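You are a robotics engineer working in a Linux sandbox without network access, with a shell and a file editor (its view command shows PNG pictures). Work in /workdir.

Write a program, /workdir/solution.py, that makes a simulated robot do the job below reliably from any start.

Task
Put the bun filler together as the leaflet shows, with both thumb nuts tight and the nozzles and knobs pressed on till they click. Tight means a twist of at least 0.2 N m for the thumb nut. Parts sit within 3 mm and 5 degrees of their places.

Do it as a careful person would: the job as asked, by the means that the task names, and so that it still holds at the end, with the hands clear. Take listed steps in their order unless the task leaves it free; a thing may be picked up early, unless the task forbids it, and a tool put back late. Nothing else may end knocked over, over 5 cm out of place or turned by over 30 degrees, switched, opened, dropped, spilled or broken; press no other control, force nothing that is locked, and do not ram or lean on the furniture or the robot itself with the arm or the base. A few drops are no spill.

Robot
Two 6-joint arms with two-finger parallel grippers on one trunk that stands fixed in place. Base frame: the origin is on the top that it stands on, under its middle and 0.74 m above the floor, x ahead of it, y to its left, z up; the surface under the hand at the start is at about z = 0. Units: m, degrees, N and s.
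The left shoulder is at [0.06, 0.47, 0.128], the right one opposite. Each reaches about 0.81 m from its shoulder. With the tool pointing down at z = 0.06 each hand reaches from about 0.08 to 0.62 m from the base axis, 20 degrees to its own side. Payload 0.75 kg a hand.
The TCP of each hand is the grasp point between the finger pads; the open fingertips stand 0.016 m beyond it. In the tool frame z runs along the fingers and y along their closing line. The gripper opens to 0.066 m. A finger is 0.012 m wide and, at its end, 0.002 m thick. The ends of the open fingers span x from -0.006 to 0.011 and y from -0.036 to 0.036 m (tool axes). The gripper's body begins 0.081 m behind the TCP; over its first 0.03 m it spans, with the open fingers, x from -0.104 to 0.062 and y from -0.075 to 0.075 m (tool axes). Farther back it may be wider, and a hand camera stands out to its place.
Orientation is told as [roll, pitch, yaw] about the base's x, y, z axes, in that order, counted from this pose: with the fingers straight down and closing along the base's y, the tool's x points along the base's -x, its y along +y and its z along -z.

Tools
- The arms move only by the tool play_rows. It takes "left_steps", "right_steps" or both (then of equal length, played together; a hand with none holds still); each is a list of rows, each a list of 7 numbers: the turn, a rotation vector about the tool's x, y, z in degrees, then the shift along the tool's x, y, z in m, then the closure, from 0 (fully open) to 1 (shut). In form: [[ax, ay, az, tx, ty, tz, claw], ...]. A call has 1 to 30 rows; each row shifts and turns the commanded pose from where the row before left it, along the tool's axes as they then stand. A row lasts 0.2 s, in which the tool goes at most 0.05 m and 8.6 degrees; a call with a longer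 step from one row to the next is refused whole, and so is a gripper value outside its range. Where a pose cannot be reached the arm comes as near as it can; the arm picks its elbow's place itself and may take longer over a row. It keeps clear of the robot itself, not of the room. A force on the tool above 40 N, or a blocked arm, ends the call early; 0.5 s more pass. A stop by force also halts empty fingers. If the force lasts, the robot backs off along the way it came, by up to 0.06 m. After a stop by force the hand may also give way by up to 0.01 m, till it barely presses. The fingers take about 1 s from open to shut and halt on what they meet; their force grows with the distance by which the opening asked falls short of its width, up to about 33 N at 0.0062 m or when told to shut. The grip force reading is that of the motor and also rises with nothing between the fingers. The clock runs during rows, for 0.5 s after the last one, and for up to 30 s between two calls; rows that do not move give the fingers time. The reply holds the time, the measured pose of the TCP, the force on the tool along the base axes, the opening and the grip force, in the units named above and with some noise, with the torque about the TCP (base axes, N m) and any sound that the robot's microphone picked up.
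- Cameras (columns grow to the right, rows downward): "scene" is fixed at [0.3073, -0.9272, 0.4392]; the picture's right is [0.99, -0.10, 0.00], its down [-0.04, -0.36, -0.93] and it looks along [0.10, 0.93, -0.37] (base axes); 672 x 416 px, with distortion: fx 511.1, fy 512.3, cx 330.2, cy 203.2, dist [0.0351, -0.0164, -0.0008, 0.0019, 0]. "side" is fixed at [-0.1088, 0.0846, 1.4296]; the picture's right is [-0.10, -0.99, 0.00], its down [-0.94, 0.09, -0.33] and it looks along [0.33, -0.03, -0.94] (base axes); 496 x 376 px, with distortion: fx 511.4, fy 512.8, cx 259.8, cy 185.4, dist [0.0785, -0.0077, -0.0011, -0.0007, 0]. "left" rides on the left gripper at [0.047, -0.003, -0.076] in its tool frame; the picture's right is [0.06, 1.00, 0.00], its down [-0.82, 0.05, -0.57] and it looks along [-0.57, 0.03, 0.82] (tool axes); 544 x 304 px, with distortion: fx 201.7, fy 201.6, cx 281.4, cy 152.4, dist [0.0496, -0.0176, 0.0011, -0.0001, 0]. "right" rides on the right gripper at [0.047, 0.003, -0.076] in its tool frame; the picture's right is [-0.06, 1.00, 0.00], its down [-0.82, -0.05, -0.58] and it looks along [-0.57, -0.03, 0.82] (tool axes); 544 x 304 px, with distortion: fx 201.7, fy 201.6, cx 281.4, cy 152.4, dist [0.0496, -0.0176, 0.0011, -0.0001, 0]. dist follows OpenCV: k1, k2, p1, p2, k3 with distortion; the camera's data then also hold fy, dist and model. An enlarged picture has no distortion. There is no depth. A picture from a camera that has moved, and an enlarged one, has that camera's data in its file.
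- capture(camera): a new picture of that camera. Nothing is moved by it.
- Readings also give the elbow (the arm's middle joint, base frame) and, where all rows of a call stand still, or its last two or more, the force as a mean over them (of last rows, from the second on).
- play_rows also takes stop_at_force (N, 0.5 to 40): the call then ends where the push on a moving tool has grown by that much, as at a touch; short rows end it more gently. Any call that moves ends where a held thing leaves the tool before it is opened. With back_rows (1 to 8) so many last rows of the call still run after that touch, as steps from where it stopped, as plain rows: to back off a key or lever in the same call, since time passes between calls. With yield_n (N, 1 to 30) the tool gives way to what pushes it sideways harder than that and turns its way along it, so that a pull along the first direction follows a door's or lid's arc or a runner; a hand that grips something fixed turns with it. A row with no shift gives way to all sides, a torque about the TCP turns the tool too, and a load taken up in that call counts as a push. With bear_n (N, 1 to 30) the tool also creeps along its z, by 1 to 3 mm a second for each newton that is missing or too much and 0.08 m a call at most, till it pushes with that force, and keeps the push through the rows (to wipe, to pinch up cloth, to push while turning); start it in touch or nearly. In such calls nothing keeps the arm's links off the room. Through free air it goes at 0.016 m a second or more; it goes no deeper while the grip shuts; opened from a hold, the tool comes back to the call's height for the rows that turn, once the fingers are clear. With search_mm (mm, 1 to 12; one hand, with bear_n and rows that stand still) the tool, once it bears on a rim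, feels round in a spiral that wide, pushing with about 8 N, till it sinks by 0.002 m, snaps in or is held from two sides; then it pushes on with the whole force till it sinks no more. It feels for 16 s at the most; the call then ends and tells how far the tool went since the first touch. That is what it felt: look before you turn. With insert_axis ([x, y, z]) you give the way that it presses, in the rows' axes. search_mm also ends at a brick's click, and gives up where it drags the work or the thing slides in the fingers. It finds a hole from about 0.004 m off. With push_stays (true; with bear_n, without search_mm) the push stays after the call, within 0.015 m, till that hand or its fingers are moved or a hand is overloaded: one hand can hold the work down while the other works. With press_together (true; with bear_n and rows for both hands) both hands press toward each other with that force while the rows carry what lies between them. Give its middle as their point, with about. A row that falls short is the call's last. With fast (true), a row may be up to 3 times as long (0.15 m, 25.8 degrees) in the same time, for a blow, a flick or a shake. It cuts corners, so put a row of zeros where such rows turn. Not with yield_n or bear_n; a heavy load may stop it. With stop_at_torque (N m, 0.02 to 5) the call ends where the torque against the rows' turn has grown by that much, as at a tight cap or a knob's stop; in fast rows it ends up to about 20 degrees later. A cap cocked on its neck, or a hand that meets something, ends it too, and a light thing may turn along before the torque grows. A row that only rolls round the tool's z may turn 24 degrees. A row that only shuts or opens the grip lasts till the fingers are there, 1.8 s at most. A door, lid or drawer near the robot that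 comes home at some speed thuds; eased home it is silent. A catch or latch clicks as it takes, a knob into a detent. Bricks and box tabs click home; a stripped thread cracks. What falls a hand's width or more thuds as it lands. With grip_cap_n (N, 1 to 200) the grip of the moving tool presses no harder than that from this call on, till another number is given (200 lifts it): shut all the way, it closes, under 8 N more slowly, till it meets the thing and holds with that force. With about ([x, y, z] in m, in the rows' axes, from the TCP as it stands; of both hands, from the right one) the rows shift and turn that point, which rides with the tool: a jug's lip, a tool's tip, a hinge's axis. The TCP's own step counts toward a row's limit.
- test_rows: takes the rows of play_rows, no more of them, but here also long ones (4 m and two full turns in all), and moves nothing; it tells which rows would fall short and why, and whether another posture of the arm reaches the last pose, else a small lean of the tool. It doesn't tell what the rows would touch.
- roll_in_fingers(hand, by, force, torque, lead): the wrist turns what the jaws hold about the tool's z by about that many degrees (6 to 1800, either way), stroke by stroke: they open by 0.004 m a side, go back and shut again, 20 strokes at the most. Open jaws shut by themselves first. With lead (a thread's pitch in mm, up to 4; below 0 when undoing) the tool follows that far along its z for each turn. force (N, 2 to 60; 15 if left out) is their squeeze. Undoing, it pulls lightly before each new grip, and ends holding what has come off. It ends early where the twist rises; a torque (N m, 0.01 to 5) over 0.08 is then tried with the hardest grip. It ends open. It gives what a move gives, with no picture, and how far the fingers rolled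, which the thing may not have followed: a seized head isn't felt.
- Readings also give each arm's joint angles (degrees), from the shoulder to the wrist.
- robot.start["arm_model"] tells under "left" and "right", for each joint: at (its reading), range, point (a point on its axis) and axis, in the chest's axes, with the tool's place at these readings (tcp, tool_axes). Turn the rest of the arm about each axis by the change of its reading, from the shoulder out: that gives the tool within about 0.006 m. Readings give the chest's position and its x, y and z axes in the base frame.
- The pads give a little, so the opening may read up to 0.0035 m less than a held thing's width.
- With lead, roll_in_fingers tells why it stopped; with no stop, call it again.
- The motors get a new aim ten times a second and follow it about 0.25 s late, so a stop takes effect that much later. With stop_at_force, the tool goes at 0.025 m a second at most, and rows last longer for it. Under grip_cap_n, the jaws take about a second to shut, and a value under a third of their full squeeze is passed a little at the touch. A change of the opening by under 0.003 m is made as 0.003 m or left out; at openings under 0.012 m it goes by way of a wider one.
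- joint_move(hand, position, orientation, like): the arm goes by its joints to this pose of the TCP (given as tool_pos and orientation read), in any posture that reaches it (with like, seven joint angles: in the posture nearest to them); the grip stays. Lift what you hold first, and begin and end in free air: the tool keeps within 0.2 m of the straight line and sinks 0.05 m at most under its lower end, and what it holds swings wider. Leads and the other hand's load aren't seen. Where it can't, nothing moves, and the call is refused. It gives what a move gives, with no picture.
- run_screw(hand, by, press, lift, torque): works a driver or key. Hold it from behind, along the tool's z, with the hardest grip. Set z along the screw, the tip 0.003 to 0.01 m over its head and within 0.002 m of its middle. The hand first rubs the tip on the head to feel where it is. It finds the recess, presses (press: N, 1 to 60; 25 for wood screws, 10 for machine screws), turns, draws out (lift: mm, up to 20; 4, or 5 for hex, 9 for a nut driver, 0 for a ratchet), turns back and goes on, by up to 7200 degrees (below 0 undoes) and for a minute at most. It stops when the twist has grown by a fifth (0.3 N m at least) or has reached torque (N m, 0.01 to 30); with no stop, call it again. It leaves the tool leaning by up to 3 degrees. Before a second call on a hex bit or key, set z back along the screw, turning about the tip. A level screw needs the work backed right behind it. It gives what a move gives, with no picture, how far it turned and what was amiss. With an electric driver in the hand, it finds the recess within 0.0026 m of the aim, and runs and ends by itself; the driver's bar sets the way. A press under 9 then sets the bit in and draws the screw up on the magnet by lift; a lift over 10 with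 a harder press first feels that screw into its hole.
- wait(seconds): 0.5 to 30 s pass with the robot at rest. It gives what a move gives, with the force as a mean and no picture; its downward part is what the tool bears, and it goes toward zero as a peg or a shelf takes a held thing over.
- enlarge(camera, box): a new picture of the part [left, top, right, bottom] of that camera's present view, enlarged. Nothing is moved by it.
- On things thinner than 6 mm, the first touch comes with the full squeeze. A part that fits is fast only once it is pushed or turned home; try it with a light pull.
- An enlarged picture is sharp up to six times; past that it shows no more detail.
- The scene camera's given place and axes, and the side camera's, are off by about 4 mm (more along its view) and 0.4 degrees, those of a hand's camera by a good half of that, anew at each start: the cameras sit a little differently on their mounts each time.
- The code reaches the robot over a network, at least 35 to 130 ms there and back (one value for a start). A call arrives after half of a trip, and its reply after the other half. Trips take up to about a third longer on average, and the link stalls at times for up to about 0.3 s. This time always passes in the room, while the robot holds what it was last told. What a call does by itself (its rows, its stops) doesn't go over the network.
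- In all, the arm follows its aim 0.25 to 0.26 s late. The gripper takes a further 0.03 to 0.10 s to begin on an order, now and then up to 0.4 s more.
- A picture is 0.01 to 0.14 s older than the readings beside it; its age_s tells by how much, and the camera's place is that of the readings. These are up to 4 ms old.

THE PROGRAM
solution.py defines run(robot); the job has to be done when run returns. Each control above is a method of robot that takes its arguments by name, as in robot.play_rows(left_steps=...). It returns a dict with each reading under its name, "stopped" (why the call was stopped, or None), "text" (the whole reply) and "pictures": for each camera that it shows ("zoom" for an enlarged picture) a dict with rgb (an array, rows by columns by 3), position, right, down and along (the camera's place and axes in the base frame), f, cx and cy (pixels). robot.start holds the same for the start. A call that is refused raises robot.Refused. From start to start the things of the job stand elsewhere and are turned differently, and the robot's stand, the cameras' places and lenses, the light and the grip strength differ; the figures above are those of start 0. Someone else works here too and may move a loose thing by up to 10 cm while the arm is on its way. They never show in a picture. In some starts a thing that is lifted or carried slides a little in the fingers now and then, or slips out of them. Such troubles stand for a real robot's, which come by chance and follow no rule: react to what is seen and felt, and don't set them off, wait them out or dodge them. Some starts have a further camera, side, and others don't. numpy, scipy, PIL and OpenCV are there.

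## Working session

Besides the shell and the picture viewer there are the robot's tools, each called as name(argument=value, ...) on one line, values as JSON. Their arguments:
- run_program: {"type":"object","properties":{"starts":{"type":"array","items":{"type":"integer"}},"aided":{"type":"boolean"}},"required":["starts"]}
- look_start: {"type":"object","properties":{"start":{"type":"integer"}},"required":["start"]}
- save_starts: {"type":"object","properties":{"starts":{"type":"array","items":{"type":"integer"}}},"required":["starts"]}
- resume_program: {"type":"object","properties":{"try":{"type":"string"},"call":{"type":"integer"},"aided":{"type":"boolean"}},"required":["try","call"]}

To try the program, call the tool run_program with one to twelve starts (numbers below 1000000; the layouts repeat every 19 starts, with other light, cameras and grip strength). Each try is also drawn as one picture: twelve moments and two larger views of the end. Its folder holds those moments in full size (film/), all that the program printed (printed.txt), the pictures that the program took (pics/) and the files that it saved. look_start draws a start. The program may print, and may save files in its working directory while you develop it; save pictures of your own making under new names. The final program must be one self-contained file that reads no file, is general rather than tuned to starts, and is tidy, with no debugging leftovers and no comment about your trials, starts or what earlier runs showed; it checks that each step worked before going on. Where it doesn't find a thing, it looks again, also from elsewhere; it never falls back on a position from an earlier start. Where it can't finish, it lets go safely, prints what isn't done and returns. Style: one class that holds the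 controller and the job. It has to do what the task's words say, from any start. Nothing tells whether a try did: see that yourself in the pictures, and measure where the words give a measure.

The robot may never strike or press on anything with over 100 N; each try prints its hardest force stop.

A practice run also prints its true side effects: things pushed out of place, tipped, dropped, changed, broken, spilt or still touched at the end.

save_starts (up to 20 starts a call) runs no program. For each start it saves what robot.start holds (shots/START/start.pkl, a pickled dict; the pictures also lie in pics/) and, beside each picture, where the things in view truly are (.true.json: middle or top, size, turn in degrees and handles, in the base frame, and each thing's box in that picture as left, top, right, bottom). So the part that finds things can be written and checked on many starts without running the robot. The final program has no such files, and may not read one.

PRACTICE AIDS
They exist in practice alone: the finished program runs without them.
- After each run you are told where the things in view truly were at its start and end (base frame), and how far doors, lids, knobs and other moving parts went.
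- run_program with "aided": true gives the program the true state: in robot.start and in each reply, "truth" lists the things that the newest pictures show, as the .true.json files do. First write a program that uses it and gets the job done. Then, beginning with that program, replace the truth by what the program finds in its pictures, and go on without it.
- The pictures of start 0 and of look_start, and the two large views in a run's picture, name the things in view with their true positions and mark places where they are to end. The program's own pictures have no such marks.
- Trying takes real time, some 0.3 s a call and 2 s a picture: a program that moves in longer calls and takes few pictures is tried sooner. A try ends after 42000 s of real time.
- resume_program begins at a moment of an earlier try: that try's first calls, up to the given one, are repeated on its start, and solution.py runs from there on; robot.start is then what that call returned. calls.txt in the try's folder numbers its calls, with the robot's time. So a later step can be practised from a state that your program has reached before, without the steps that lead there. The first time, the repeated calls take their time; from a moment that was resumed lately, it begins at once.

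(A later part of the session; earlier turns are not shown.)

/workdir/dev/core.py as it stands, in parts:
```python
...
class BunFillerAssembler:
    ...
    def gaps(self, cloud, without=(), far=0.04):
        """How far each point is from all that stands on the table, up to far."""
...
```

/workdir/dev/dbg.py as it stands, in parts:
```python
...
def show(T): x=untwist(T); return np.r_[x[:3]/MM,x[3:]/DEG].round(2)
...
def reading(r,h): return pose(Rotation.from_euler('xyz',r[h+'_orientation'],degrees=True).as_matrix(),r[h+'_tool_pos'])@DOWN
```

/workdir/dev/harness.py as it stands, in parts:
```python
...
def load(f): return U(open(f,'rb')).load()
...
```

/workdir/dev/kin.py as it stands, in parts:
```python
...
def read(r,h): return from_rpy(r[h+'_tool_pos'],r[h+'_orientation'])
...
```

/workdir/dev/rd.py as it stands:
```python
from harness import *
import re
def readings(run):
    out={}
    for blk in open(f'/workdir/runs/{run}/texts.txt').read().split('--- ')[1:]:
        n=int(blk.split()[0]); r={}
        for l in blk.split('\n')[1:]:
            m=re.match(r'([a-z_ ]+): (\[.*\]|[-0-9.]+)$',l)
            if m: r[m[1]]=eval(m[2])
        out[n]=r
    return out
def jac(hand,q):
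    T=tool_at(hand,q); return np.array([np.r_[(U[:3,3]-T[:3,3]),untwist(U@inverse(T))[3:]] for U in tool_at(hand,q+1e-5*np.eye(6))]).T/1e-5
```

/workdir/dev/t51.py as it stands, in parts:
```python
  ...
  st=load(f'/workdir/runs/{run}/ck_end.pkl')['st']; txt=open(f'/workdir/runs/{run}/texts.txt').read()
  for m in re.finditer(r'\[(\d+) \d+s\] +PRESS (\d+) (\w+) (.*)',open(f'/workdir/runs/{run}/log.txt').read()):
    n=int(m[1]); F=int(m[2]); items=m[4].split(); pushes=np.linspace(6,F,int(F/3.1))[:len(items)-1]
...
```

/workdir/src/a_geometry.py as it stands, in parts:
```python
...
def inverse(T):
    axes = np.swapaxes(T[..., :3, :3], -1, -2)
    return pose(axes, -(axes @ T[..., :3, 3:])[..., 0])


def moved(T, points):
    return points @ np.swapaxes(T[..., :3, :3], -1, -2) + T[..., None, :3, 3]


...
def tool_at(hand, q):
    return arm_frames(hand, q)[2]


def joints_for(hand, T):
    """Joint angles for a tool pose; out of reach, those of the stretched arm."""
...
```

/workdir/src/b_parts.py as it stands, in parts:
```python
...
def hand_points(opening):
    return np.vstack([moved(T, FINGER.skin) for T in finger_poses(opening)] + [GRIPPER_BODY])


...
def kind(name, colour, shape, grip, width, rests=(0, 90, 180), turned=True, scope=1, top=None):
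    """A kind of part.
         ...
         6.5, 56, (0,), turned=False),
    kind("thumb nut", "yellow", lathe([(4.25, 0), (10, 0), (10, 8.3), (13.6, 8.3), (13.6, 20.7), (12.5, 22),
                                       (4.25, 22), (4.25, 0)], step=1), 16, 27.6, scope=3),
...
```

```bash
cd /workdir; ./tx 045 29 372 407 left | cut -c1-170; ./tx 045 29 636 643 left | cut -c1-170; ./tx 045 29 720 729 left | cut -c1-170
```

```text
--- 372 left: 5 [0.43,0.0633,0.103] [2.1,-2.6,3.5] [0.18,0.09,0.01] 0.0349 0.0 [50.1,40.6,0.0,52.4,-6.6,84.3,137.7]
--- 374 left: 4 [0.431,0.0647,0.0793] [2.3,-2.6,3.9] [0.15,0.17,0.04] 0.0349 0.0 [50.0,41.4,0.0,55.5,-7.0,80.8,138.4]
--- 375 left: 2 [0.431,0.0652,0.0763] [-2.4,2.7,1.2] [-0.07,-0.13,-0.03] 0.0349 0.1 [50.0,41.7,0.0,55.6,-6.9,80.7,161.9]
--- 376 left: 1 [0.4306,0.0646,0.0759] [-5.9,5.3,1.4] [-0.22,-0.08,-0.04] 0.0268 29.3 [50.1,41.7,0.0,55.6,-6.9,80.8,162.3]
--- 377 left: 2 [0.4306,0.0646,0.0759] [-4.0,2.8,6.4] [-0.15,-0.1,-0.02] 0.0268 29.7 [50.1,41.7,0.0,55.6,-6.9,80.8,162.3]
--- 378 left: 3 [0.4313,0.0643,0.0761] [-2.6,-1.3,3.5] [0.47,-0.81,1.11] 0.0268 28.7 [50.1,41.8,0.0,55.5,-7.1,80.6,118.6]
--- 379 left: 1 [0.4287,0.0625,0.0741] [1.0,-4.7,4.2] [0.35,0.05,0.18] 0.0349 0.0 [50.3,41.9,0.0,55.7,-6.8,80.5,114.9]
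--- 380 left: 2 [0.4299,0.0657,0.0701] [2.3,-2.3,2.9] [0.13,0.14,0.03] 0.0349 0.1 [50.0,42.3,0.0,55.7,-6.9,80.8,155.5]
--- 381 left: 3 [0.43,0.0637,0.0779] [7.0,-8.9,-1.8] [0.06,-0.02,-0.04] 0.0349 0.0 [50.0,41.4,0.0,55.7,-6.6,80.5,156.0]
--- 382 left: 1 [0.4303,0.0639,0.0781] [1.2,-1.2,-3.3] [-0.07,-0.04,0.0] 0.0267 29.1 [50.0,41.4,0.0,55.7,-6.7,80.6,156.0]
--- 383 left: 2 [0.4303,0.064,0.0782] [-0.5,0.7,6.6] [0.03,0.14,0.03] 0.0267 29.8 [50.0,41.4,0.0,55.7,-6.7,80.6,156.0]
--- 384 left: 2 [0.4308,0.0643,0.0782] [-4.0,4.5,3.4] [0.04,0.19,0.05] 0.0266 28.6 [50.0,41.5,0.0,55.7,-6.7,80.5,129.8]
--- 385 left: 1 [0.4306,0.0647,0.0747] [1.7,-1.8,4.4] [0.09,0.01,-0.01] 0.0347 0.1 [50.0,41.7,0.0,55.8,-6.7,80.5,129.1]
--- 386 left: 2 [0.43,0.065,0.0736] [-3.7,5.7,0.3] [-0.07,-0.15,-0.03] 0.0347 0.0 [50.0,41.9,0.0,55.8,-6.6,80.6,155.4]
--- 387 left: 2 [0.4302,0.0654,0.0762] [0.9,-1.2,-4.1] [0.06,0.07,0.02] 0.0347 0.2 [50.0,41.7,0.0,55.7,-6.9,80.9,156.2]
--- 388 left: 1 [0.4302,0.0652,0.0766] [1.4,-1.1,-1.8] [-0.01,-0.14,0.0] 0.0267 28.7 [50.0,41.6,0.0,55.6,-6.9,80.9,156.2]
--- 389 left: 1 [0.4309,0.0651,0.0767] [0.4,2.7,-8.8] [0.21,0.3,0.08] 0.0267 29.1 [50.0,41.7,0.0,55.6,-6.9,80.8,139.0]
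--- 390 left: 1 [0.4312,0.0646,0.0794] [4.1,-4.0,-2.7] [0.04,0.01,0.02] 0.0347 0.2 [50.0,41.6,0.0,55.1,-6.9,81.2,138.3]
--- 391 left: 1 [0.4317,0.0639,0.0796] [4.6,-6.1,-2.3] [-0.06,-0.08,-0.01] 0.0347 0.1 [50.0,41.6,0.0,55.1,-6.9,81.0,155.7]
--- 392 left: 1 [0.4305,0.0631,0.0796] [8.1,-10.3,-0.3] [0.19,0.23,0.01] 0.027 29.1 [50.1,41.6,0.0,55.2,-6.8,80.9,156.0]
--- 393 left: 2 [0.4306,0.0632,0.0795] [8.1,-10.2,0.3] [0.09,0.08,0.04] 0.0271 29.0 [50.1,41.5,0.0,55.4,-6.8,80.7,120.5]
--- 394 left: 1 [0.4301,0.064,0.0799] [-0.3,-0.2,-4.5] [-0.24,-0.05,-0.02] 0.0351 0.1 [50.1,41.4,0.0,55.3,-6.8,81.1,120.3]
--- 395 left: 2 [0.4308,0.0636,0.0799] [7.7,-8.7,-1.6] [0.01,-0.02,-0.03] 0.0351 0.1 [50.1,41.4,0.0,55.4,-6.9,80.7,155.6]
--- 396 left: 1 [0.4304,0.0635,0.0798] [10.3,-13.2,-0.3] [0.19,0.25,-0.05] 0.0273 28.6 [50.1,41.3,0.0,55.6,-6.9,80.6,156.2]
--- 397 left: 2 [0.4307,0.0635,0.0798] [8.0,-7.1,0.2] [0.16,0.34,0.07] 0.0273 29.1 [50.1,41.3,0.0,55.7,-6.9,80.5,129.9]
--- 398 left: 1 [0.4306,0.0636,0.08] [3.1,-3.5,-2.9] [-0.22,-0.11,0.0] 0.0343 0.0 [50.1,41.2,0.0,55.6,-6.9,80.5,129.3]
--- 399 left: 2 [0.4305,0.0637,0.0804] [3.5,-4.4,-2.3] [0.0,0.02,0.01] 0.0343 0.0 [50.1,41.2,0.0,55.6,-6.9,80.6,155.8]
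--- 400 left: 1 [0.4303,0.0635,0.081] [-3.6,5.9,-8.7] [-0.23,0.03,-0.05] 0.0273 28.9 [50.1,41.2,0.0,55.5,-6.9,80.7,156.2]
--- 401 left: 1 [0.4305,0.0636,0.081] [6.2,-5.1,0.1] [0.15,0.57,0.07] 0.0274 29.1 [50.1,41.2,0.0,55.6,-6.9,80.7,139.1]
--- 402 left: 1 [0.43,0.0641,0.0815] [-1.9,2.9,-4.5] [-0.22,-0.11,0.01] 0.0343 0.1 [50.1,41.2,0.0,55.5,-6.9,81.0,138.3]
--- 403 left: 1 [0.4306,0.0636,0.0818] [-0.2,-0.1,-3.3] [-0.11,-0.09,-0.04] 0.0343 0.1 [50.1,41.2,0.0,55.5,-6.9,80.8,155.5]
--- 404 left: 1 [0.4303,0.0636,0.0821] [-3.0,4.8,-6.6] [-0.13,0.11,-0.08] 0.0267 28.7 [50.1,41.2,0.0,55.4,-6.9,80.9,156.2]
--- 405 left: 2 [0.4305,0.0636,0.082] [10.7,-12.1,1.8] [0.28,0.6,0.09] 0.0268 29.1 [50.1,41.1,0.0,55.5,-6.8,80.7,120.8]
--- 406 left: 1 [0.4306,0.0636,0.0822] [3.2,-3.5,-2.0] [-0.18,-0.08,-0.03] 0.0348 0.0 [50.1,41.1,0.0,55.6,-6.8,80.6,120.3]
--- 407 left: 2 [0.4307,0.0637,0.0827] [8.9,-9.8,0.4] [0.21,0.13,0.02] 0.0348 0.1 [50.1,41.0,0.0,55.6,-6.8,80.7,155.6]

--- 636 left: 1 [0.4306,0.0664,0.0788] [7.8,-8.1,0.4] [0.06,0.48,0.05] 0.0274 28.7 [49.9,41.1,0.0,56.1,-6.8,80.7,138.5]
--- 637 left: 1 [0.4304,0.0663,0.0791] [2.0,-0.6,-3.6] [-0.19,-0.1,-0.01] 0.0345 0.0 [49.9,41.1,0.0,56.0,-6.8,80.7,138.3]
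--- 638 left: 1 [0.43,0.0668,0.0796] [2.0,-1.4,-2.9] [0.01,-0.05,0.03] 0.0345 0.1 [49.9,41.1,0.0,56.0,-6.8,80.9,155.7]
--- 639 left: 1 [0.4296,0.0664,0.0798] [9.4,-10.4,-0.4] [0.2,0.5,0.02] 0.0268 28.4 [50.0,41.1,0.0,56.0,-6.8,80.9,156.0]
--- 640 left: 2 [0.4316,0.0664,0.08] [1.0,-0.9,-5.7] [0.82,-0.02,0.52] 0.0268 28.9 [49.9,41.1,0.0,56.0,-7.0,80.6,121.4]
--- 641 left: 1 [0.4316,0.0665,0.0799] [3.8,-5.5,1.5] [0.16,0.13,0.05] 0.0349 0.1 [49.9,41.1,0.0,56.0,-7.0,80.5,121.5]
--- 642 left: 1 [0.4307,0.0666,0.0797] [2.9,-3.1,-1.5] [-0.19,-0.15,-0.01] 0.0349 0.0 [49.9,41.1,0.0,56.1,-6.9,80.6,137.7]
--- 643 left: 5 [0.4307,0.0667,0.1143] [-0.3,-0.6,-4.6] [-0.13,-0.2,-0.03] 0.0349 0.1 [49.9,40.6,0.0,50.3,-6.9,87.0,137.3]

--- 720 left: 1 [0.4306,0.0632,0.0813] [6.8,-8.1,-1.6] [0.07,0.1,-0.02] 0.0347 0.1 [50.2,41.4,0.0,55.3,-7.0,80.9,155.9]
--- 721 left: 1 [0.4302,0.0628,0.0812] [7.5,-9.3,-0.3] [0.17,0.24,0.01] 0.0271 29.0 [50.2,41.3,0.0,55.3,-6.9,80.8,156.1]
--- 722 left: 2 [0.4301,0.0628,0.0815] [1.3,-0.7,-0.1] [-0.16,0.07,0.07] 0.027 28.4 [50.2,41.3,0.0,55.3,-6.8,80.9,121.2]
--- 723 left: 1 [0.4301,0.0628,0.083] [-2.6,3.3,-4.9] [-0.24,-0.09,-0.03] 0.0349 0.2 [50.2,41.3,0.0,55.0,-6.9,81.2,120.2]
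--- 724 left: 2 [0.4307,0.0626,0.0825] [11.0,-12.8,0.6] [0.12,0.22,0.02] 0.0349 0.1 [50.2,41.2,0.0,55.3,-7.0,80.7,155.4]
--- 725 left: 2 [0.4304,0.0631,0.0807] [2.2,-3.3,2.7] [0.17,0.05,0.01] 0.0349 0.1 [50.2,41.2,0.0,55.6,-6.9,80.5,156.1]
--- 726 left: 1 [0.4302,0.0631,0.0804] [3.1,-4.3,6.6] [0.18,0.16,0.03] 0.0273 29.5 [50.2,41.2,0.0,55.7,-6.9,80.5,156.1]
--- 727 left: 2 [0.4302,0.0621,0.0805] [-1.0,-0.5,2.0] [0.09,0.29,0.46] 0.0271 28.8 [50.1,41.2,0.0,55.6,-6.5,80.3,131.3]
--- 728 left: 1 [0.4303,0.0623,0.0804] [-2.9,4.1,1.2] [-0.24,-0.04,-0.02] 0.0349 0.1 [50.2,41.3,0.0,55.6,-6.7,80.4,129.0]
--- 729 left: 1 [0.4297,0.063,0.0792] [0.8,-1.5,2.1] [0.07,0.0,-0.06] 0.0349 0.1 [50.2,41.3,0.0,55.6,-6.7,80.6,137.8]
```

```bash
cd /workdir; cat > dev/t55.py <<'E'
from rd import *
for run in ('045_start29','045_start31','045_start38'):
    R=readings(run); d=load(f'/workdir/runs/{run}/ck_7.pkl'); s=BunFillerAssembler.__new__(BunFillerAssembler); vars(s).update(d['st'])
    s.things=[t for t in s.things if not(t.kind.name=='thumb nut' and t.state=='seated')]
    log=open(f'/workdir/runs/{run}/log.txt').read(); log=log[:log.index('STEP 8')]; print(run,show(s.base)); k=0
    for m in re.finditer(r'\[(\d+) \d+s\] +turn (\d+) .*twist (\S+) windup (\S+)',log):
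        n=int(m[1])-1; tw=float(m[3]); hand='left'
        if R[n]['left_gripper_width']>.031 or (tw<.3 and int(m[2])%3!=1): continue
        k+=1
        if k>14 and tw<.3: continue
        r=R[n]; q=joints_for(hand,reading(r,hand))+s.arms[hand].offset; T=tool_at(hand,q); pts=hand_points(NUT_OPENING); c=moved(T,pts); g=s.gaps(c); i=g.argmin()
        print('  ',n,m[2],'tw',tw,'q6 %.0f'%(q[5]/DEG),'gap %.1f'%(g[i]/MM),(pts[i]/MM).round(),'in base',(moved(inverse(s.base),c[i:i+1])[0]/MM).round(),'M tool',(T[:3,:3].T@r['left_torque']).round(2),'z %.0f'%(T[2,3]/MM))
E
python dev/t55.py | tr -s ' ' | sed 's/\[ /[/g; s/\.\]/]/g; s/\. / /g' | awk 'NR%1==0' | head -75
```

```text
045_start29 [416.84 35.5 0 -0 -0 -91.58]
 378 1 tw 0.91 q6 -116 gap 4.3 [-23 41 -50] in base [-62 -17 124] M tool [0.51 -0.86 -1.05] z 78
 405 7 tw 0.07 q6 -119 gap 6.6 [-23 41 -50] in base [-61 -19 130] M tool [-0.66 -0.05 -0.06] z 84
 430 13 tw 0.04 q6 -119 gap 5.9 [-23 41 -50] in base [-61 -18 124] M tool [-0.24 0.01 -0.04] z 77
 454 19 tw 0.03 q6 -119 gap 6.2 [8 17 16] in base [-23 1 58] M tool [-0.18 -0.05 -0.06] z 76
 481 25 tw 0.08 q6 -119 gap 6.0 [-23 41 -50] in base [-61 -18 127] M tool [-0.32 0.01 -0.08] z 81
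 505 31 tw 0.08 q6 -119 gap 6.1 [-23 41 -50] in base [-61 -18 125] M tool [-0.31 -0.01 -0.08] z 79
 529 37 tw 0.07 q6 -119 gap 5.9 [-23 41 -50] in base [-61 -18 124] M tool [-0.2 -0.02 -0.06] z 77
 553 43 tw 0.01 q6 -119 gap 6.1 [-23 41 -50] in base [-61 -18 123] M tool [-0.25 -0.04 -0.06] z 76
 578 49 tw 0.02 q6 -118 gap 5.5 [-23 41 -50] in base [-62 -19 130] M tool [-0.47 -0.08 -0.06] z 83
 603 55 tw 0.08 q6 -119 gap 8.0 [-23 41 -50] in base [-59 -19 126] M tool [0.07 0.06 -0.05] z 79
 628 61 tw 0.08 q6 -118 gap 5.0 [-23 41 -50] in base [-62 -18 126] M tool [-0.64 -0.02 -0.04] z 80
 640 64 tw 0.4 q6 -119 gap 4.4 [-23 41 -50] in base [-63 -18 128] M tool [-0.28 -0.82 -0.43] z 82
 657 1 tw 0.87 q6 -116 gap 4.4 [-23 41 -50] in base [-62 -17 127] M tool [0.35 -0.96 -1 ] z 80
 683 7 tw -0.01 q6 -119 gap 6.9 [-23 41 -50] in base [-60 -19 129] M tool [-0.34 -0.16 -0.06] z 82
 727 17 tw 0.45 q6 -129 gap 12.1 [-1 17 16] in base [-27 2 65] M tool [-0.3 -0.08 -0.45] z 82
045_start31 [436.03 14.39 0 -0 -0 -91.33]
 413 1 tw 1.24 q6 -121 gap 4.0 [-23 30 -59] in base [-60 -11 132] M tool [0.3 -1.34 -1.29] z 77
 429 4 tw 1.15 q6 -123 gap 3.7 [-23 23 -50] in base [-59 -4 123] M tool [0.53 -1.17 -1.26] z 76
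 448 1 tw 1.05 q6 -121 gap 4.0 [-23 30 -59] in base [-60 -10 133] M tool [0.32 -1.17 -1.16] z 78
 465 4 tw 0.97 q6 -122 gap 3.8 [-23 23 -50] in base [-59 -3 124] M tool [0.02 -1.29 -1.08] z 77
 484 1 tw 1.0 q6 -121 gap 4.2 [-23 30 -59] in base [-60 -11 135] M tool [0.2 -1.08 -1.05] z 80
 503 4 tw 0.54 q6 -121 gap 4.0 [-23 30 -59] in base [-60 -11 137] M tool [-0.28 -0.72 -0.58] z 82
 527 1 tw 0.88 q6 -120 gap 4.2 [-23 30 -59] in base [-60 -10 130] M tool [0.3 -1.17 -1.06] z 76
 546 4 tw 0.86 q6 -121 gap 3.8 [-23 30 -59] in base [-60 -11 134] M tool [-0.2 -1.02 -0.9 ] z 79
 561 1 tw 1.13 q6 -121 gap 4.0 [-23 30 -59] in base [-60 -11 131] M tool [0.35 -1.39 -1.3 ] z 76
 579 4 tw 1.12 q6 -122 gap 3.6 [-23 23 -50] in base [-59 -3 124] M tool [0.15 -1.34 -1.19] z 78
 595 1 tw 1.1 q6 -121 gap 3.9 [-23 30 -59] in base [-60 -11 135] M tool [0.2 -1.32 -1.2 ] z 80
 612 4 tw 0.91 q6 -122 gap 3.5 [-23 23 -50] in base [-59 -4 126] M tool [0.58 -0.72 -0.96] z 79
 634 1 tw 1.04 q6 -116 gap 3.8 [-23 41 -50] in base [-63 -17 128] M tool [0.46 -1 -1.13] z 81
 661 7 tw 0.0 q6 -118 gap 5.6 [-23 41 -50] in base [-62 -19 127] M tool [-0.32 -0.02 -0.06] z 80
 726 22 tw 0.31 q6 -119 gap 3.9 [-23 41 -50] in base [-63 -18 125] M tool [-1.11 -0.73 -0.3 ] z 78
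 744 1 tw 0.8 q6 -116 gap 3.8 [-23 41 -50] in base [-63 -18 128] M tool [-0.08 -0.92 -0.92] z 82
 902 39 tw 0.35 q6 -138 gap 8.5 [8 17 16] in base [-20 2 60] M tool [-0.41 0.02 -0.37] z 78
045_start38 [408.18 7.07 0 0 0 -89.77]
 382 1 tw 0.88 q6 -124 gap 5.1 [-23 30 -59] in base [-59 -11 131] M tool [-0.01 -1.24 -1.03] z 77
 400 4 tw 0.68 q6 -125 gap 4.8 [-23 30 -59] in base [-59 -11 135] M tool [-0.59 -1.06 -0.68] z 80
 417 1 tw 0.61 q6 -123 gap 5.0 [-23 30 -59] in base [-59 -10 131] M tool [0.23 -0.58 -0.66] z 77
 435 4 tw 1.11 q6 -127 gap 4.4 [-23 23 -50] in base [-58 -5 126] M tool [0.28 -1.23 -1.14] z 80
 452 1 tw 0.66 q6 -123 gap 5.1 [-23 30 -59] in base [-59 -10 132] M tool [0.1 -0.88 -0.81] z 77
 473 4 tw 0.34 q6 -124 gap 4.8 [-23 30 -59] in base [-59 -11 135] M tool [-0.27 -0.3 -0.37] z 80
 500 1 tw 0.66 q6 -123 gap 5.0 [-23 30 -59] in base [-59 -10 135] M tool [-0.07 -0.8 -0.73] z 80
 520 4 tw 0.68 q6 -125 gap 4.7 [-23 30 -59] in base [-60 -11 136] M tool [-0.23 -0.81 -0.66] z 82
 537 1 tw 0.9 q6 -124 gap 4.7 [-23 30 -59] in base [-59 -11 133] M tool [0.04 -1.24 -1.09] z 78
 555 4 tw 0.48 q6 -124 gap 4.8 [-23 30 -59] in base [-59 -11 136] M tool [-0.41 -0.94 -0.52] z 81
 572 1 tw 0.69 q6 -124 gap 4.7 [-23 30 -59] in base [-59 -11 131] M tool [0.04 -0.83 -0.78] z 76
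 589 4 tw 0.6 q6 -125 gap 4.9 [-23 30 -59] in base [-59 -11 132] M tool [-0.41 -0.93 -0.61] z 77
 611 1 tw 0.82 q6 -124 gap 5.0 [-23 30 -59] in base [-59 -12 133] M tool [0.21 -0.97 -0.97] z 78
 630 4 tw 0.66 q6 -125 gap 4.8 [-23 30 -59] in base [-59 -11 135] M tool [-0.14 -0.93 -0.71] z 80
 645 1 tw 0.61 q6 -123 gap 5.0 [-23 30 -59] in base [-59 -11 136] M tool [-0.05 -0.85 -0.67] z 81
 658 4 tw 0.88 q6 -126 gap 4.6 [-23 30 -59] in base [-60 -11 131] M tool [-0.29 -1.34 -0.96] z 76
 673 1 tw 0.33 q6 -122 gap 5.0 [-23 30 -59] in base [-59 -10 135] M tool [-0.31 -0.6 -0.41] z 80
 687 4 tw 0.59 q6 -125 gap 4.9 [-23 30 -59] in base [-59 -11 132] M tool [0.1 -0.55 -0.64] z 77
 706 1 tw 0.41 q6 -129 gap 3.5 [-93 23 -89] in base [-131 5 155] M tool [-0.33 -0.78 -0.43] z 77
 761 13 tw 0.55 q6 -131 gap 3.2 [-93 23 -89] in base [-132 2 154] M tool [0.01 -0.75 -0.58] z 77
 790 4 tw 0.39 q6 -130 gap 3.4 [-22 25 -72] in base [-61 -11 146] M tool [-0.41 -0.61 -0.42] z 79
 802 7 tw 0.39 q6 -129 gap 3.5 [-22 25 -72] in base [-61 -10 144] M tool [-0.36 -0.67 -0.41] z 78
 842 7 tw 0.53 q6 -131 gap 3.3 [-93 23 -89] in base [-131 2 155] M tool [-0.18 -0.78 -0.56] z 77
 881 16 tw 0.65 q6 -131 gap 3.6 [-22 25 -72] in base [-61 -11 145] M tool [0.06 -0.72 -0.66] z 79
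```

```bash
cd /workdir; ./tx 045 29 866 925 right | cut -c1-175; ./lg 045 29 | awk -F'[][ ]' '$2>=884 && $2<=924' | cut -c1-140
```

```text
--- 866 right: 5 [0.4286,-0.115,0.0734] [-2.4,-2.4,-0.7] [0.11,-0.19,0.03] 0.0342 0.1 [43.8,36.8,0.0,64.6,0.3,81.4,-61.4]
--- 867 right: 2 [0.4274,-0.1161,0.0773] [7.3,7.8,-2.4] [0.14,-0.12,-0.04] 0.0342 0.1 [43.8,36.2,0.0,65.0,0.4,81.6,-61.9]
--- 868 right: 1 [0.4271,-0.1165,0.0778] [12.2,10.3,0.0] [-0.17,0.38,-0.01] 0.0261 28.8 [43.8,35.8,0.0,65.6,0.3,81.0,-61.8]
--- 869 right: 6 [0.4266,-0.1159,0.0775] [7.0,7.8,-0.6] [-0.23,0.1,0.05] 0.026 29.6 [43.9,35.8,0.0,65.6,0.3,80.9,57.3]
--- 870 right: 1 [0.4266,-0.1159,0.0775] [4.9,5.1,1.6] [-0.12,0.16,-0.03] 0.0349 0.1 [43.9,35.8,0.0,65.7,0.3,80.9,57.7]
--- 871 right: 6 [0.4254,-0.1166,0.0788] [0.6,-0.7,-2.3] [0.05,0.0,0.01] 0.0349 0.1 [43.9,35.7,0.0,65.5,0.4,81.5,-61.3]
--- 872 right: 1 [0.4271,-0.1169,0.0794] [0.8,0.6,-2.8] [0.14,-0.18,-0.04] 0.026 28.8 [43.8,35.7,0.0,65.4,0.2,81.3,-61.8]
--- 873 right: 5 [0.4262,-0.116,0.0787] [7.7,6.8,-0.5] [-0.24,0.13,0.1] 0.026 29.4 [43.9,35.7,0.0,65.5,0.4,81.2,47.2]
--- 874 right: 1 [0.4262,-0.1161,0.0787] [3.4,4.9,1.4] [-0.09,0.18,-0.02] 0.0349 0.1 [43.9,35.7,0.0,65.5,0.4,81.2,47.7]
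--- 875 right: 5 [0.4256,-0.117,0.0782] [0.7,0.2,-3.2] [0.08,-0.08,0.0] 0.0349 0.0 [43.9,35.7,0.0,65.7,0.3,81.3,-61.2]
--- 876 right: 1 [0.4273,-0.1173,0.0787] [0.5,-1.0,-3.3] [0.12,-0.08,0.01] 0.0262 29.1 [43.8,35.7,0.0,65.6,0.2,81.2,-61.8]
--- 877 right: 5 [0.4174,-0.1166,0.0802] [-9.9,-4.1,0.7] [-0.14,0.11,0.22] 0.0163 28.8 [44.4,35.4,0.0,65.8,0.8,82.8,36.5]
--- 878 right: 1 [0.4172,-0.1168,0.0802] [3.4,3.8,0.9] [-0.1,0.16,0.01] 0.0343 0.1 [44.4,35.4,0.0,65.9,0.8,82.8,36.8] !right hand out of reach, approached as far as the arm ca
--- 879 right: 5 [0.4267,-0.1142,0.0941] [1.5,0.8,1.7] [-0.06,0.13,-0.03] 0.0343 0.1 [43.9,36.4,0.0,61.5,0.6,85.7,-62.9]
--- 880 right: 4 [0.4393,-0.1134,0.1008] [8.9,6.8,2.2] [-0.1,0.19,-0.01] 0.0343 0.1 [43.2,36.4,0.0,60.1,0.1,84.6,-62.3]
--- 881 right: 4 [0.4349,-0.1147,0.094] [9.8,8.8,0.5] [-0.16,0.11,0.06] 0.0343 0.0 [43.3,36.3,0.0,61.5,0.3,84.0,-62.3]
--- 882 left: 1 [0.4347,-0.1147,0.0939] [9.3,8.5,0.7] [-0.16,0.08,0.0] 0.0343 0.0 [43.3,36.3,0.0,61.5,0.3,84.0,-62.3]
--- 883 right: 1 [0.4349,-0.1146,0.0939] [3.5,3.0,0.7] [-0.08,0.13,0.02] 0.0423 0.0 [43.4,36.3,0.0,61.6,0.3,83.9,-62.3]
--- 884 right: 4 [0.4362,-0.1128,0.1281] [-2.1,-1.9,-4.9] [0.16,-0.15,0.0] 0.0423 0.2 [43.4,36.5,0.0,54.8,0.3,90.9,-62.3]
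--- 885 right: 8 [0.4485,-0.176,0.1626] [11.2,6.0,2.4] [-0.13,0.13,0.07] 0.0423 0.1 [25.4,23.1,0.0,75.5,30.2,80.3,-86.3]
--- 886 right: 1 [0.4485,-0.1761,0.1628] [6.2,3.2,-0.4] [-0.07,0.03,0.03] 0.066 0.1 [25.3,23.1,0.0,75.5,30.2,80.3,-86.4]
--- 889 right: 1 [0.4487,-0.1763,0.1633] [6.7,3.9,0.0] [-0.11,-0.01,0.02] 0.0349 0.1 [25.3,23.0,0.0,75.5,30.3,80.3,-86.4]
--- 890 right: 13 [0.4318,-0.1155,0.1247] [-10.7,-10.7,-4.0] [0.17,-0.11,0.03] 0.0349 0.1 [43.5,36.6,0.0,55.2,0.3,91.9,-1.9]
--- 892 right: 5 [0.4344,-0.1133,0.094] [2.5,2.2,3.2] [-0.07,0.18,0.05] 0.0349 0.1 [43.5,37.7,0.0,59.1,0.3,86.5,-1.9]
--- 894 right: 3 [0.4341,-0.1129,0.0851] [8.5,8.8,1.3] [-0.12,0.17,-0.02] 0.0349 0.1 [43.5,37.7,0.0,60.8,0.4,84.4,-1.9]
--- 895 right: 2 [0.4328,-0.1139,0.0822] [9.7,10.2,0.5] [-0.17,0.11,-0.01] 0.0349 0.2 [43.5,37.6,0.0,61.5,0.4,84.0,-2.3]
--- 896 right: 2 [0.4333,-0.1139,0.0807] [10.7,9.6,1.6] [-0.13,0.14,0.07] 0.0349 0.0 [43.5,37.6,0.0,61.9,0.4,83.6,-2.1]
--- 897 right: 3 [0.433,-0.1151,0.079] [10.2,10.5,-0.1] [-0.08,0.06,0.01] 0.0349 0.0 [43.4,37.4,0.0,62.5,0.4,83.1,-61.5]
--- 898 right: 1 [0.432,-0.1154,0.0792] [5.3,5.6,0.2] [-0.08,0.18,0.01] 0.0267 29.4 [43.5,37.4,0.0,62.5,0.5,83.3,-61.9]
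--- 899 right: 6 [0.4242,-0.1116,0.08] [0.2,6.4,1.0] [-0.16,0.22,0.63] 0.0208 29.6 [44.1,37.2,0.0,62.7,1.3,84.0,55.3]
--- 900 right: 1 [0.4243,-0.1117,0.08] [5.3,3.9,1.8] [-0.09,0.18,0.04] 0.0348 0.1 [44.1,37.2,0.0,62.8,1.2,83.9,55.5] !right hand out of reach, approached as far as the arm can
--- 901 right: 4 [0.4322,-0.1153,0.0946] [-9.5,-8.2,-2.6] [0.02,-0.11,0.0] 0.0348 0.1 [43.1,37.3,0.0,59.8,1.2,86.6,-23.1]
--- 902 right: 4 [0.4417,-0.1172,0.0931] [4.8,3.6,3.6] [-0.07,0.17,-0.01] 0.0348 0.1 [42.6,37.3,0.0,60.0,0.4,84.8,-21.5]
--- 903 right: 4 [0.4395,-0.1165,0.0905] [4.9,5.1,2.8] [-0.1,0.18,0.05] 0.0348 0.0 [42.8,37.3,0.0,60.5,0.4,84.4,-20.8]
--- 904 left: 1 [0.4394,-0.1165,0.0903] [5.2,4.4,2.7] [-0.11,0.17,0.01] 0.0348 0.0 [42.8,37.3,0.0,60.6,0.4,84.4,-20.8]
--- 905 right: 1 [0.4394,-0.1165,0.0902] [3.7,3.1,1.8] [-0.08,0.19,-0.01] 0.0428 0.0 [42.8,37.3,0.0,60.6,0.4,84.4,-20.8]
--- 906 right: 4 [0.4408,-0.1161,0.1244] [-6.9,-5.2,-4.3] [0.18,-0.09,-0.06] 0.0428 0.1 [42.8,37.5,0.0,53.7,0.4,91.7,-20.8]
--- 907 right: 5 [0.4259,-0.129,0.1271] [9.5,8.8,0.4] [-0.23,0.11,0.04] 0.0428 0.0 [40.9,22.5,0.0,79.0,5.5,68.2,-22.1]
--- 908 right: 1 [0.4261,-0.129,0.1273] [2.3,1.5,1.1] [-0.08,0.17,0.04] 0.0658 0.0 [40.9,22.5,0.0,79.0,5.5,68.2,-22.1]
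--- 911 right: 1 [0.4261,-0.1289,0.1272] [2.2,1.4,0.5] [-0.08,0.2,-0.01] 0.0348 0.1 [41.0,22.5,0.0,79.0,5.4,68.1,-22.1]
--- 912 right: 17 [0.435,-0.1187,0.1252] [-7.2,-5.7,-1.5] [0.01,-0.1,0.02] 0.0348 0.0 [39.6,37.0,0.0,54.9,9.1,92.5,75.0]
--- 914 right: 5 [0.4396,-0.1163,0.0948] [1.6,1.3,3.4] [-0.19,0.11,-0.01] 0.0348 0.1 [39.5,38.4,0.0,58.2,9.0,87.3,74.6]
--- 916 right: 4 [0.4397,-0.1155,0.0837] [5.0,4.8,3.8] [-0.11,0.17,0.0] 0.0348 0.1 [39.6,38.4,0.0,60.4,9.1,84.5,74.1]
--- 917 right: 3 [0.439,-0.1151,0.0826] [8.7,7.3,0.8] [-0.07,0.15,0.06] 0.0348 0.0 [39.7,38.4,0.0,60.6,9.0,84.3,74.2]
--- 918 right: 2 [0.438,-0.1154,0.081] [10.6,8.3,0.4] [-0.2,0.1,0.01] 0.0348 0.1 [39.7,38.3,0.0,61.0,9.1,84.0,74.2]
--- 919 right: 2 [0.438,-0.1154,0.081] [9.8,7.5,0.3] [-0.13,0.02,-0.01] 0.0348 0.0 [39.7,38.3,0.0,61.0,9.1,84.0,74.2]
--- 920 right: 2 [0.4383,-0.1166,0.0795] [8.6,6.3,0.5] [-0.08,0.16,0.01] 0.0348 0.1 [39.7,38.3,0.0,61.4,8.9,83.8,73.9]
--- 921 right: 3 [0.4384,-0.1165,0.0797] [7.8,6.5,0.0] [-0.01,0.01,0.01] 0.0348 0.1 [39.7,38.2,0.0,61.4,8.8,83.8,14.6]
--- 922 right: 1 [0.4373,-0.1148,0.0797] [11.9,11.6,0.6] [-0.47,0.08,0.02] 0.0274 28.8 [39.9,38.2,0.0,61.4,9.0,83.6,13.9]
--- 923 right: 6 [0.4309,-0.1007,0.085] [5.3,3.7,2.7] [-0.1,0.14,0.0] 0.0 22.6 [41.0,37.7,0.0,61.4,10.3,82.4,132.6] !stopped in row 6 (right hand): the held thing left the too
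--- 924 left: 1 [0.4308,-0.1007,0.0849] [3.1,4.1,0.9] [-0.07,0.18,0.02] 0.0 22.7 [41.0,37.7,0.0,61.4,10.3,82.3,132.6]
--- 925 right: 1 [0.4306,-0.1002,0.0847] [4.0,4.5,1.3] [-0.08,0.13,0.04] 0.0079 0.0 [41.1,37.7,0.0,61.4,10.3,82.2,132.6]
[884 1172s] STEP 8 thumb nut
[888 1175s] measure_filler seek q0.50 e2569 [-0.5 1.7 1. 0.3 0.2 1.3]
[888 1175s] placement fit q0.70 e428 [-0.3 0.7 0.5 -0.4 -1.6 0.]
[888 1175s] placement seek q0.70 e426 [-0.1 0.7 -3.5 -0.4 -2.3 0.]
[888 1175s] PLACED thumb nut [0. 0.8 0.8 -0.4 -1.6 0.] clicked False truth thumb nut [-3. 1. 0.] tilt 0
[888 1175s] STROKES right120 tilt0,-0/e65 0s
[891 1182s] locate seek q0.55 e200 [4.4 0.7 0.8 -0.1 -2.1 0.]
[892 1184s] settle True 1 [1.4 0.7 -0.4]
[893 1184s] locate seek q0.57 e197 [0.1 -0.3 1.4 0.5 -1.3 0.]
[896 1187s] settle True 3 [0.7 0.6 0.8]
[900 1192s] turn 1 [-4.1 4.2 2.1] twist 0.59 windup 0.32
[903 1197s] PRINT Setback: the right hand does not get to its place
[906 1200s] STEP 8 thumb nut
[910 1204s] measure_filler seek q0.53 e1623 [-0.5 4.4 0.6 0.8 0. 1.1]
[910 1204s] placement fit q0.71 e423 [-0.1 0.9 1.8 -1.1 0.4 0.]
[910 1204s] placement seek q0.71 e421 [-0.3 0.9 -2.2 -1.2 1.1 0.]
[910 1204s] PLACED thumb nut [0.3 0.6 2.6 -1.1 0.4 0.] clicked False truth thumb nut [-2. 2. 0.] tilt 0
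[910 1204s] STROKES right120 tilt8,1/e64 1s
[913 1211s] locate seek q0.46 e178 [5. 1.2 -0.4 -1.6 -0.8 -0.]
[914 1213s] settle True 1 [1.5 -0.8 0.1]
[915 1213s] locate seek q0.47 e191 [0.5 -0. -0.5 0.3 -1.1 0.]
[920 1219s] settle False 5 [0.2 -1. 2.7]
[923 1223s] STOP stopped in row 6 (right hand): the held thing left the tool; the commanded pose is now the measured one
[923 1223s] PRINT Setback: the right hand cannot turn freely
```

```bash
cd /workdir && wc -l src/* dev/core.py && cat src/b_parts.py && cat solution.py
```

```text
   344 src/a_geometry.py
   115 src/b_parts.py
     2 src/build.sh
   245 src/c_vision.py
   265 src/d_motion.py
   159 src/e_looking.py
   101 src/f_searching.py
   139 src/g_planning.py
   428 src/h_handling.py
  1796 dev/core.py
  3594 total


# ---------------------------------------------------------------- the gripper (tool frame, mm)

FULL_OPENING = 0.066
GRIP = shift(3.3 * MM, 0, 12 * MM)
FINGER = hull([(8.4, y, 15.9) for y in (0, 1.5)] + [(-1.4, y, 15.6) for y in (0, 1.5)]
              + [(29, 6, -46), (29, 23, -48), (24, 7, -59), (24, 26, -59), (-23, 6, -50), (-23, 24, -50)]
              + [(x, y, -72) for x in (-22, 20) for y in (8, 26)])
OPEN_FINGERTIPS = [wires(*[[(x, side * (33 + y), z) for x, y, z in line] for side in (1, -1) for line in (
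    ((8.4, 0, 15.9), (-1.4, 0, 15.6)), ((-1.4, 0, 15.6), (-8.97, 1.9, -8)), ((8.4, 2.18, 15.9), (13.89, 10, -8)))])]
GRIPPER_BODY = np.vstack([hull([(x, side * y, z) for x, y, z in half for side in (1, -1)]).skin for half in (
    [(way * x, y, z) for x, y, z in ((18, 75, -75), (20, 75, -100), (32, 35, -100)) for way in (1, -1)],
    [(x, 10, z) for x in (32, 63) for z in (-68, -95)],
    [(x, 23, z) for x, z in ((-32, -101), (-93, -89), (-106, -112), (-62, -135), (-32, -130))],
    [(x, 32, z) for x in (-32, 32) for z in (-100, -215)])])
STANDS = ([lathe([(115, 0), (115, 25), (75, 25), (75, 190), (0, 190)], (60, y, 0), 9) for y in (470, -470)]
          + [lathe([(48, 0), (48, 160), (60, 160), (60, 240), (75, 240), (75, 330), (0, 330)], step=9)])


def finger_poses(opening):
    return [shift(0, side * opening / 2, 0) @ np.diag([1, side, 1, 1]) for side in (1, -1)]


def hand_points(opening):
    return np.vstack([moved(T, FINGER.skin) for T in finger_poses(opening)] + [GRIPPER_BODY])


# ---------------------------------------------------------------- the filler (mm)

DECK = 36
INLETS = [(34, 17.5), (88, 17.5)]
OUTLETS = [(34, -38.5), (88, -38.5)]
STUDS = [(-24, 17.5), (146, 17.5)]
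HOPPER = (-111.4, 5.4)
BASE = ([slab((328, 123.1, 32), (0.2, 0, 4), step=4, rounding=1.5)]
        + [lathe([(13.2, 0), (13.2, 7.2), (11.25, 7.2), (11.25, 0)], (*at, DECK)) for at in INLETS + OUTLETS]
        + [lathe([(11.45, 0), (11.45, 7.2), (3.6, 7.2), (3.6, 31), (2.9, 32), (0, 32)], (*at, DECK)) for at in STUDS]
        + [lathe([(20, 0), (20, 8), (49.7, 40), (49.7, 115.2), (47.4, 115.2), (47.4, 42), (0, 8)],
                 (*HOPPER, DECK), step=3)])
BASE_FEATURES = np.array([(x, y, DECK) for x in (-40, 165) for y in (-62, 62)]) * MM

TABLE = (0.03, -0.56), (0.72, 0.58)
BASE_PLACES, LEAFLET_PLACES = ((0.26, -0.22), (0.54, 0.26)), ((0.42, -0.3), (0.7, 0.3))
ELBOW_ROOM, CLUTTER_HEIGHT = 0.12, 0.11
SKEWS = np.array([0, 1, -1, 2, -2])
LEAFLET_LEAN = spin(Y, -60 * DEG)
LEAFLET_BOARD = [slab((300, 420, 3), (150, 0, -3), step=6)]
LEAFLET_ROOM = [hull([(x, y, z) for x, z in ((0, 0), (150, 262), (188, 0)) for y in (-212, 212)], 4)]


def kind(name, colour, shape, grip, width, rests=(0, 90, 180), turned=True, scope=1, top=None):
    """A kind of part.

    It is gripped grip mm above its foot, where it is width mm wide.  It can rest on a table with its
    axis leaning by so many degrees, the likeliest first.  A scope over 1 asks for a less enlarged picture.  A part
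    that may sit tight has a top: the opening and the height at which fingertips can press on it.  Where room is
    short it is taken askew: a round part aslant, which the pads put right, a long one off its middle.
    """
    slants = lift(grip * MM) @ spin(X, SKEWS * 8 * DEG) @ lift(-grip * MM)
    leans = spin(Y, np.array(rests) * DEG)
    middle = shape.box.mean(0)
    stances = pose(place=-moved(leans, middle[None])[:, 0] * (1, 1, 0)) @ leans
    return Record(name=name, colour=colour, shapes=[shape], skin=shape.skin, grip=grip * MM, width=width * MM,
                  turned=turned, height=2 * middle[Z], frame=middle + (shape.box - middle) * scope,
                  top=top and np.array(top) * MM, skews=slants if turned else shift(SKEWS * 17 * MM, 0, 0),
                  stances=lift(-moved(stances, shape.skin)[..., Z].min(1)) @ stances,
                  holds=lift(grip * MM) @ spin(Y, -np.arange(-175, 181, 5) * DEG) @ DOWN @ inverse(GRIP))


VALVE = lathe([(0, 0), (9.4, 0), (9.9, 0.5), (9.9, 8), (5.9, 8), (5.9, 21), (4.9, 22), (0, 22)], step=1)
KINDS = {k.name: k for k in (
    kind("inlet valve", "red", VALVE, 16, 11.8, (0, 107, 180), top=(0, 22)),
    kind("outlet valve", "blue", VALVE, 16, 11.8, (0, 107, 180), top=(0, 22)),
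    kind("barrel", "grey", lathe([(14.4, 0), (23, 0), (23, 7), (18.5, 7), (18.5, 69), (17.5, 70), (14.4, 70),
                                  (14.4, 0)]), 52, 37, (0, 94.2, 180)),
    kind("clamp plate", "green", slab((200, 56, 9), holes=[(-85, 5), (-27, 19.5), (27, 19.5), (85, 5)]),
         6.5, 56, (0,), turned=False),
    kind("thumb nut", "yellow", lathe([(4.25, 0), (10, 0), (10, 8.3), (13.6, 8.3), (13.6, 20.7), (12.5, 22),
                                       (4.25, 22), (4.25, 0)], step=1), 16, 27.6, scope=3),
    kind("piston", "grey", lathe([(0, 0), (13.9, 0), (13.9, 12.5), (7, 12.5), (7, 63.5), (4, 63.5), (4, 87),
                                  (3, 88), (0, 88)]), 55, 14, (0, 97.6), top=(0, 88)),
    kind("rod guide", "yellow", lathe([(7.5, 0), (13.7, 0), (13.7, 6), (18.4, 6), (18.4, 16), (7.5, 16),
                                       (7.5, 0)]), 12, 36.8, top=(23, 16)),
    kind("push bar", "black", slab((100, 26, 14), holes=[(-27, 5), (27, 5)]), 8, 26, (0,), turned=False),
    kind("knob", "red", lathe([(0, 11), (4, 11), (4, 0), (10.4, 0), (10.4, 14.7), (7, 18), (0, 18)], step=1),
         9.5, 20.8, top=(0, 18)),
    kind("nozzle", "grey", lathe([(0, 24), (14.3, 24), (14.3, 0), (17.9, 0), (17.9, 27), (5.9, 35), (3.4, 35),
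                                  (2.9, 68), (0, 68)]), 46, 6.5, (90, 0, 110.3), top=(14, 34)),
    kind("lid", "grey", lathe([(0, 0), (47, 0), (47, 7.5), (52, 7.5), (52, 11), (10.5, 11), (11.9, 33.6),
                               (10, 36), (0, 36)], step=2.5), 23, 22.6, (0,), top=(0, 36)),
)}


def steps(name, places, height, gate, over=0, finish="set", mate=None):
    """Steps of the leaflet, in mm above the table: the part's foot ends at height, has a narrow
    fit to find at gate and has to be brought in above over.  The mate is the part that it meets."""
    return [Record(kind=KINDS[name], seat=shift(x * MM, y * MM, height * MM), finish=finish, mate=mate,
                   gate=(gate - height) * MM, over=(max(over, gate) - height) * MM) for x, y in places]


MIDDLE = [tuple(np.mean(INLETS, 0))]
STEPS = (steps("inlet valve", INLETS, DECK, 44) + steps("outlet valve", OUTLETS, DECK, 44)
         + steps("barrel", INLETS, DECK, 44, 58)
         + steps("clamp plate", MIDDLE, 43, 106, mate="barrel")
         + steps("thumb nut", STUDS, 52, 68, finish="screw")
         + steps("piston", INLETS, 64, 106, mate="barrel")
         + steps("rod guide", INLETS, 100, 127.5, 152, mate="piston")
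         + steps("push bar", MIDDLE, 127.5, 152, mate="piston")
         + steps("knob", INLETS, 141.5, 152, finish="click", mate="piston")
         + steps("nozzle", OUTLETS, DECK, 44, 58, finish="click")
         + steps("lid", [HOPPER], 143.5, 151))
THREAD_PITCH, THREAD_LENGTH, TIGHT = 1.25 * MM, 8 * MM, 0.25
NUT_OPENING = KINDS["thumb nut"].width + 7 * MM
CATCH_HEIGHT, ATTEMPTS = 3 * MM, 10
import sys; sys.path.insert(0,'/workdir/dev')
from harness import *
def run(robot): Traced(Tap(robot)).go()
```

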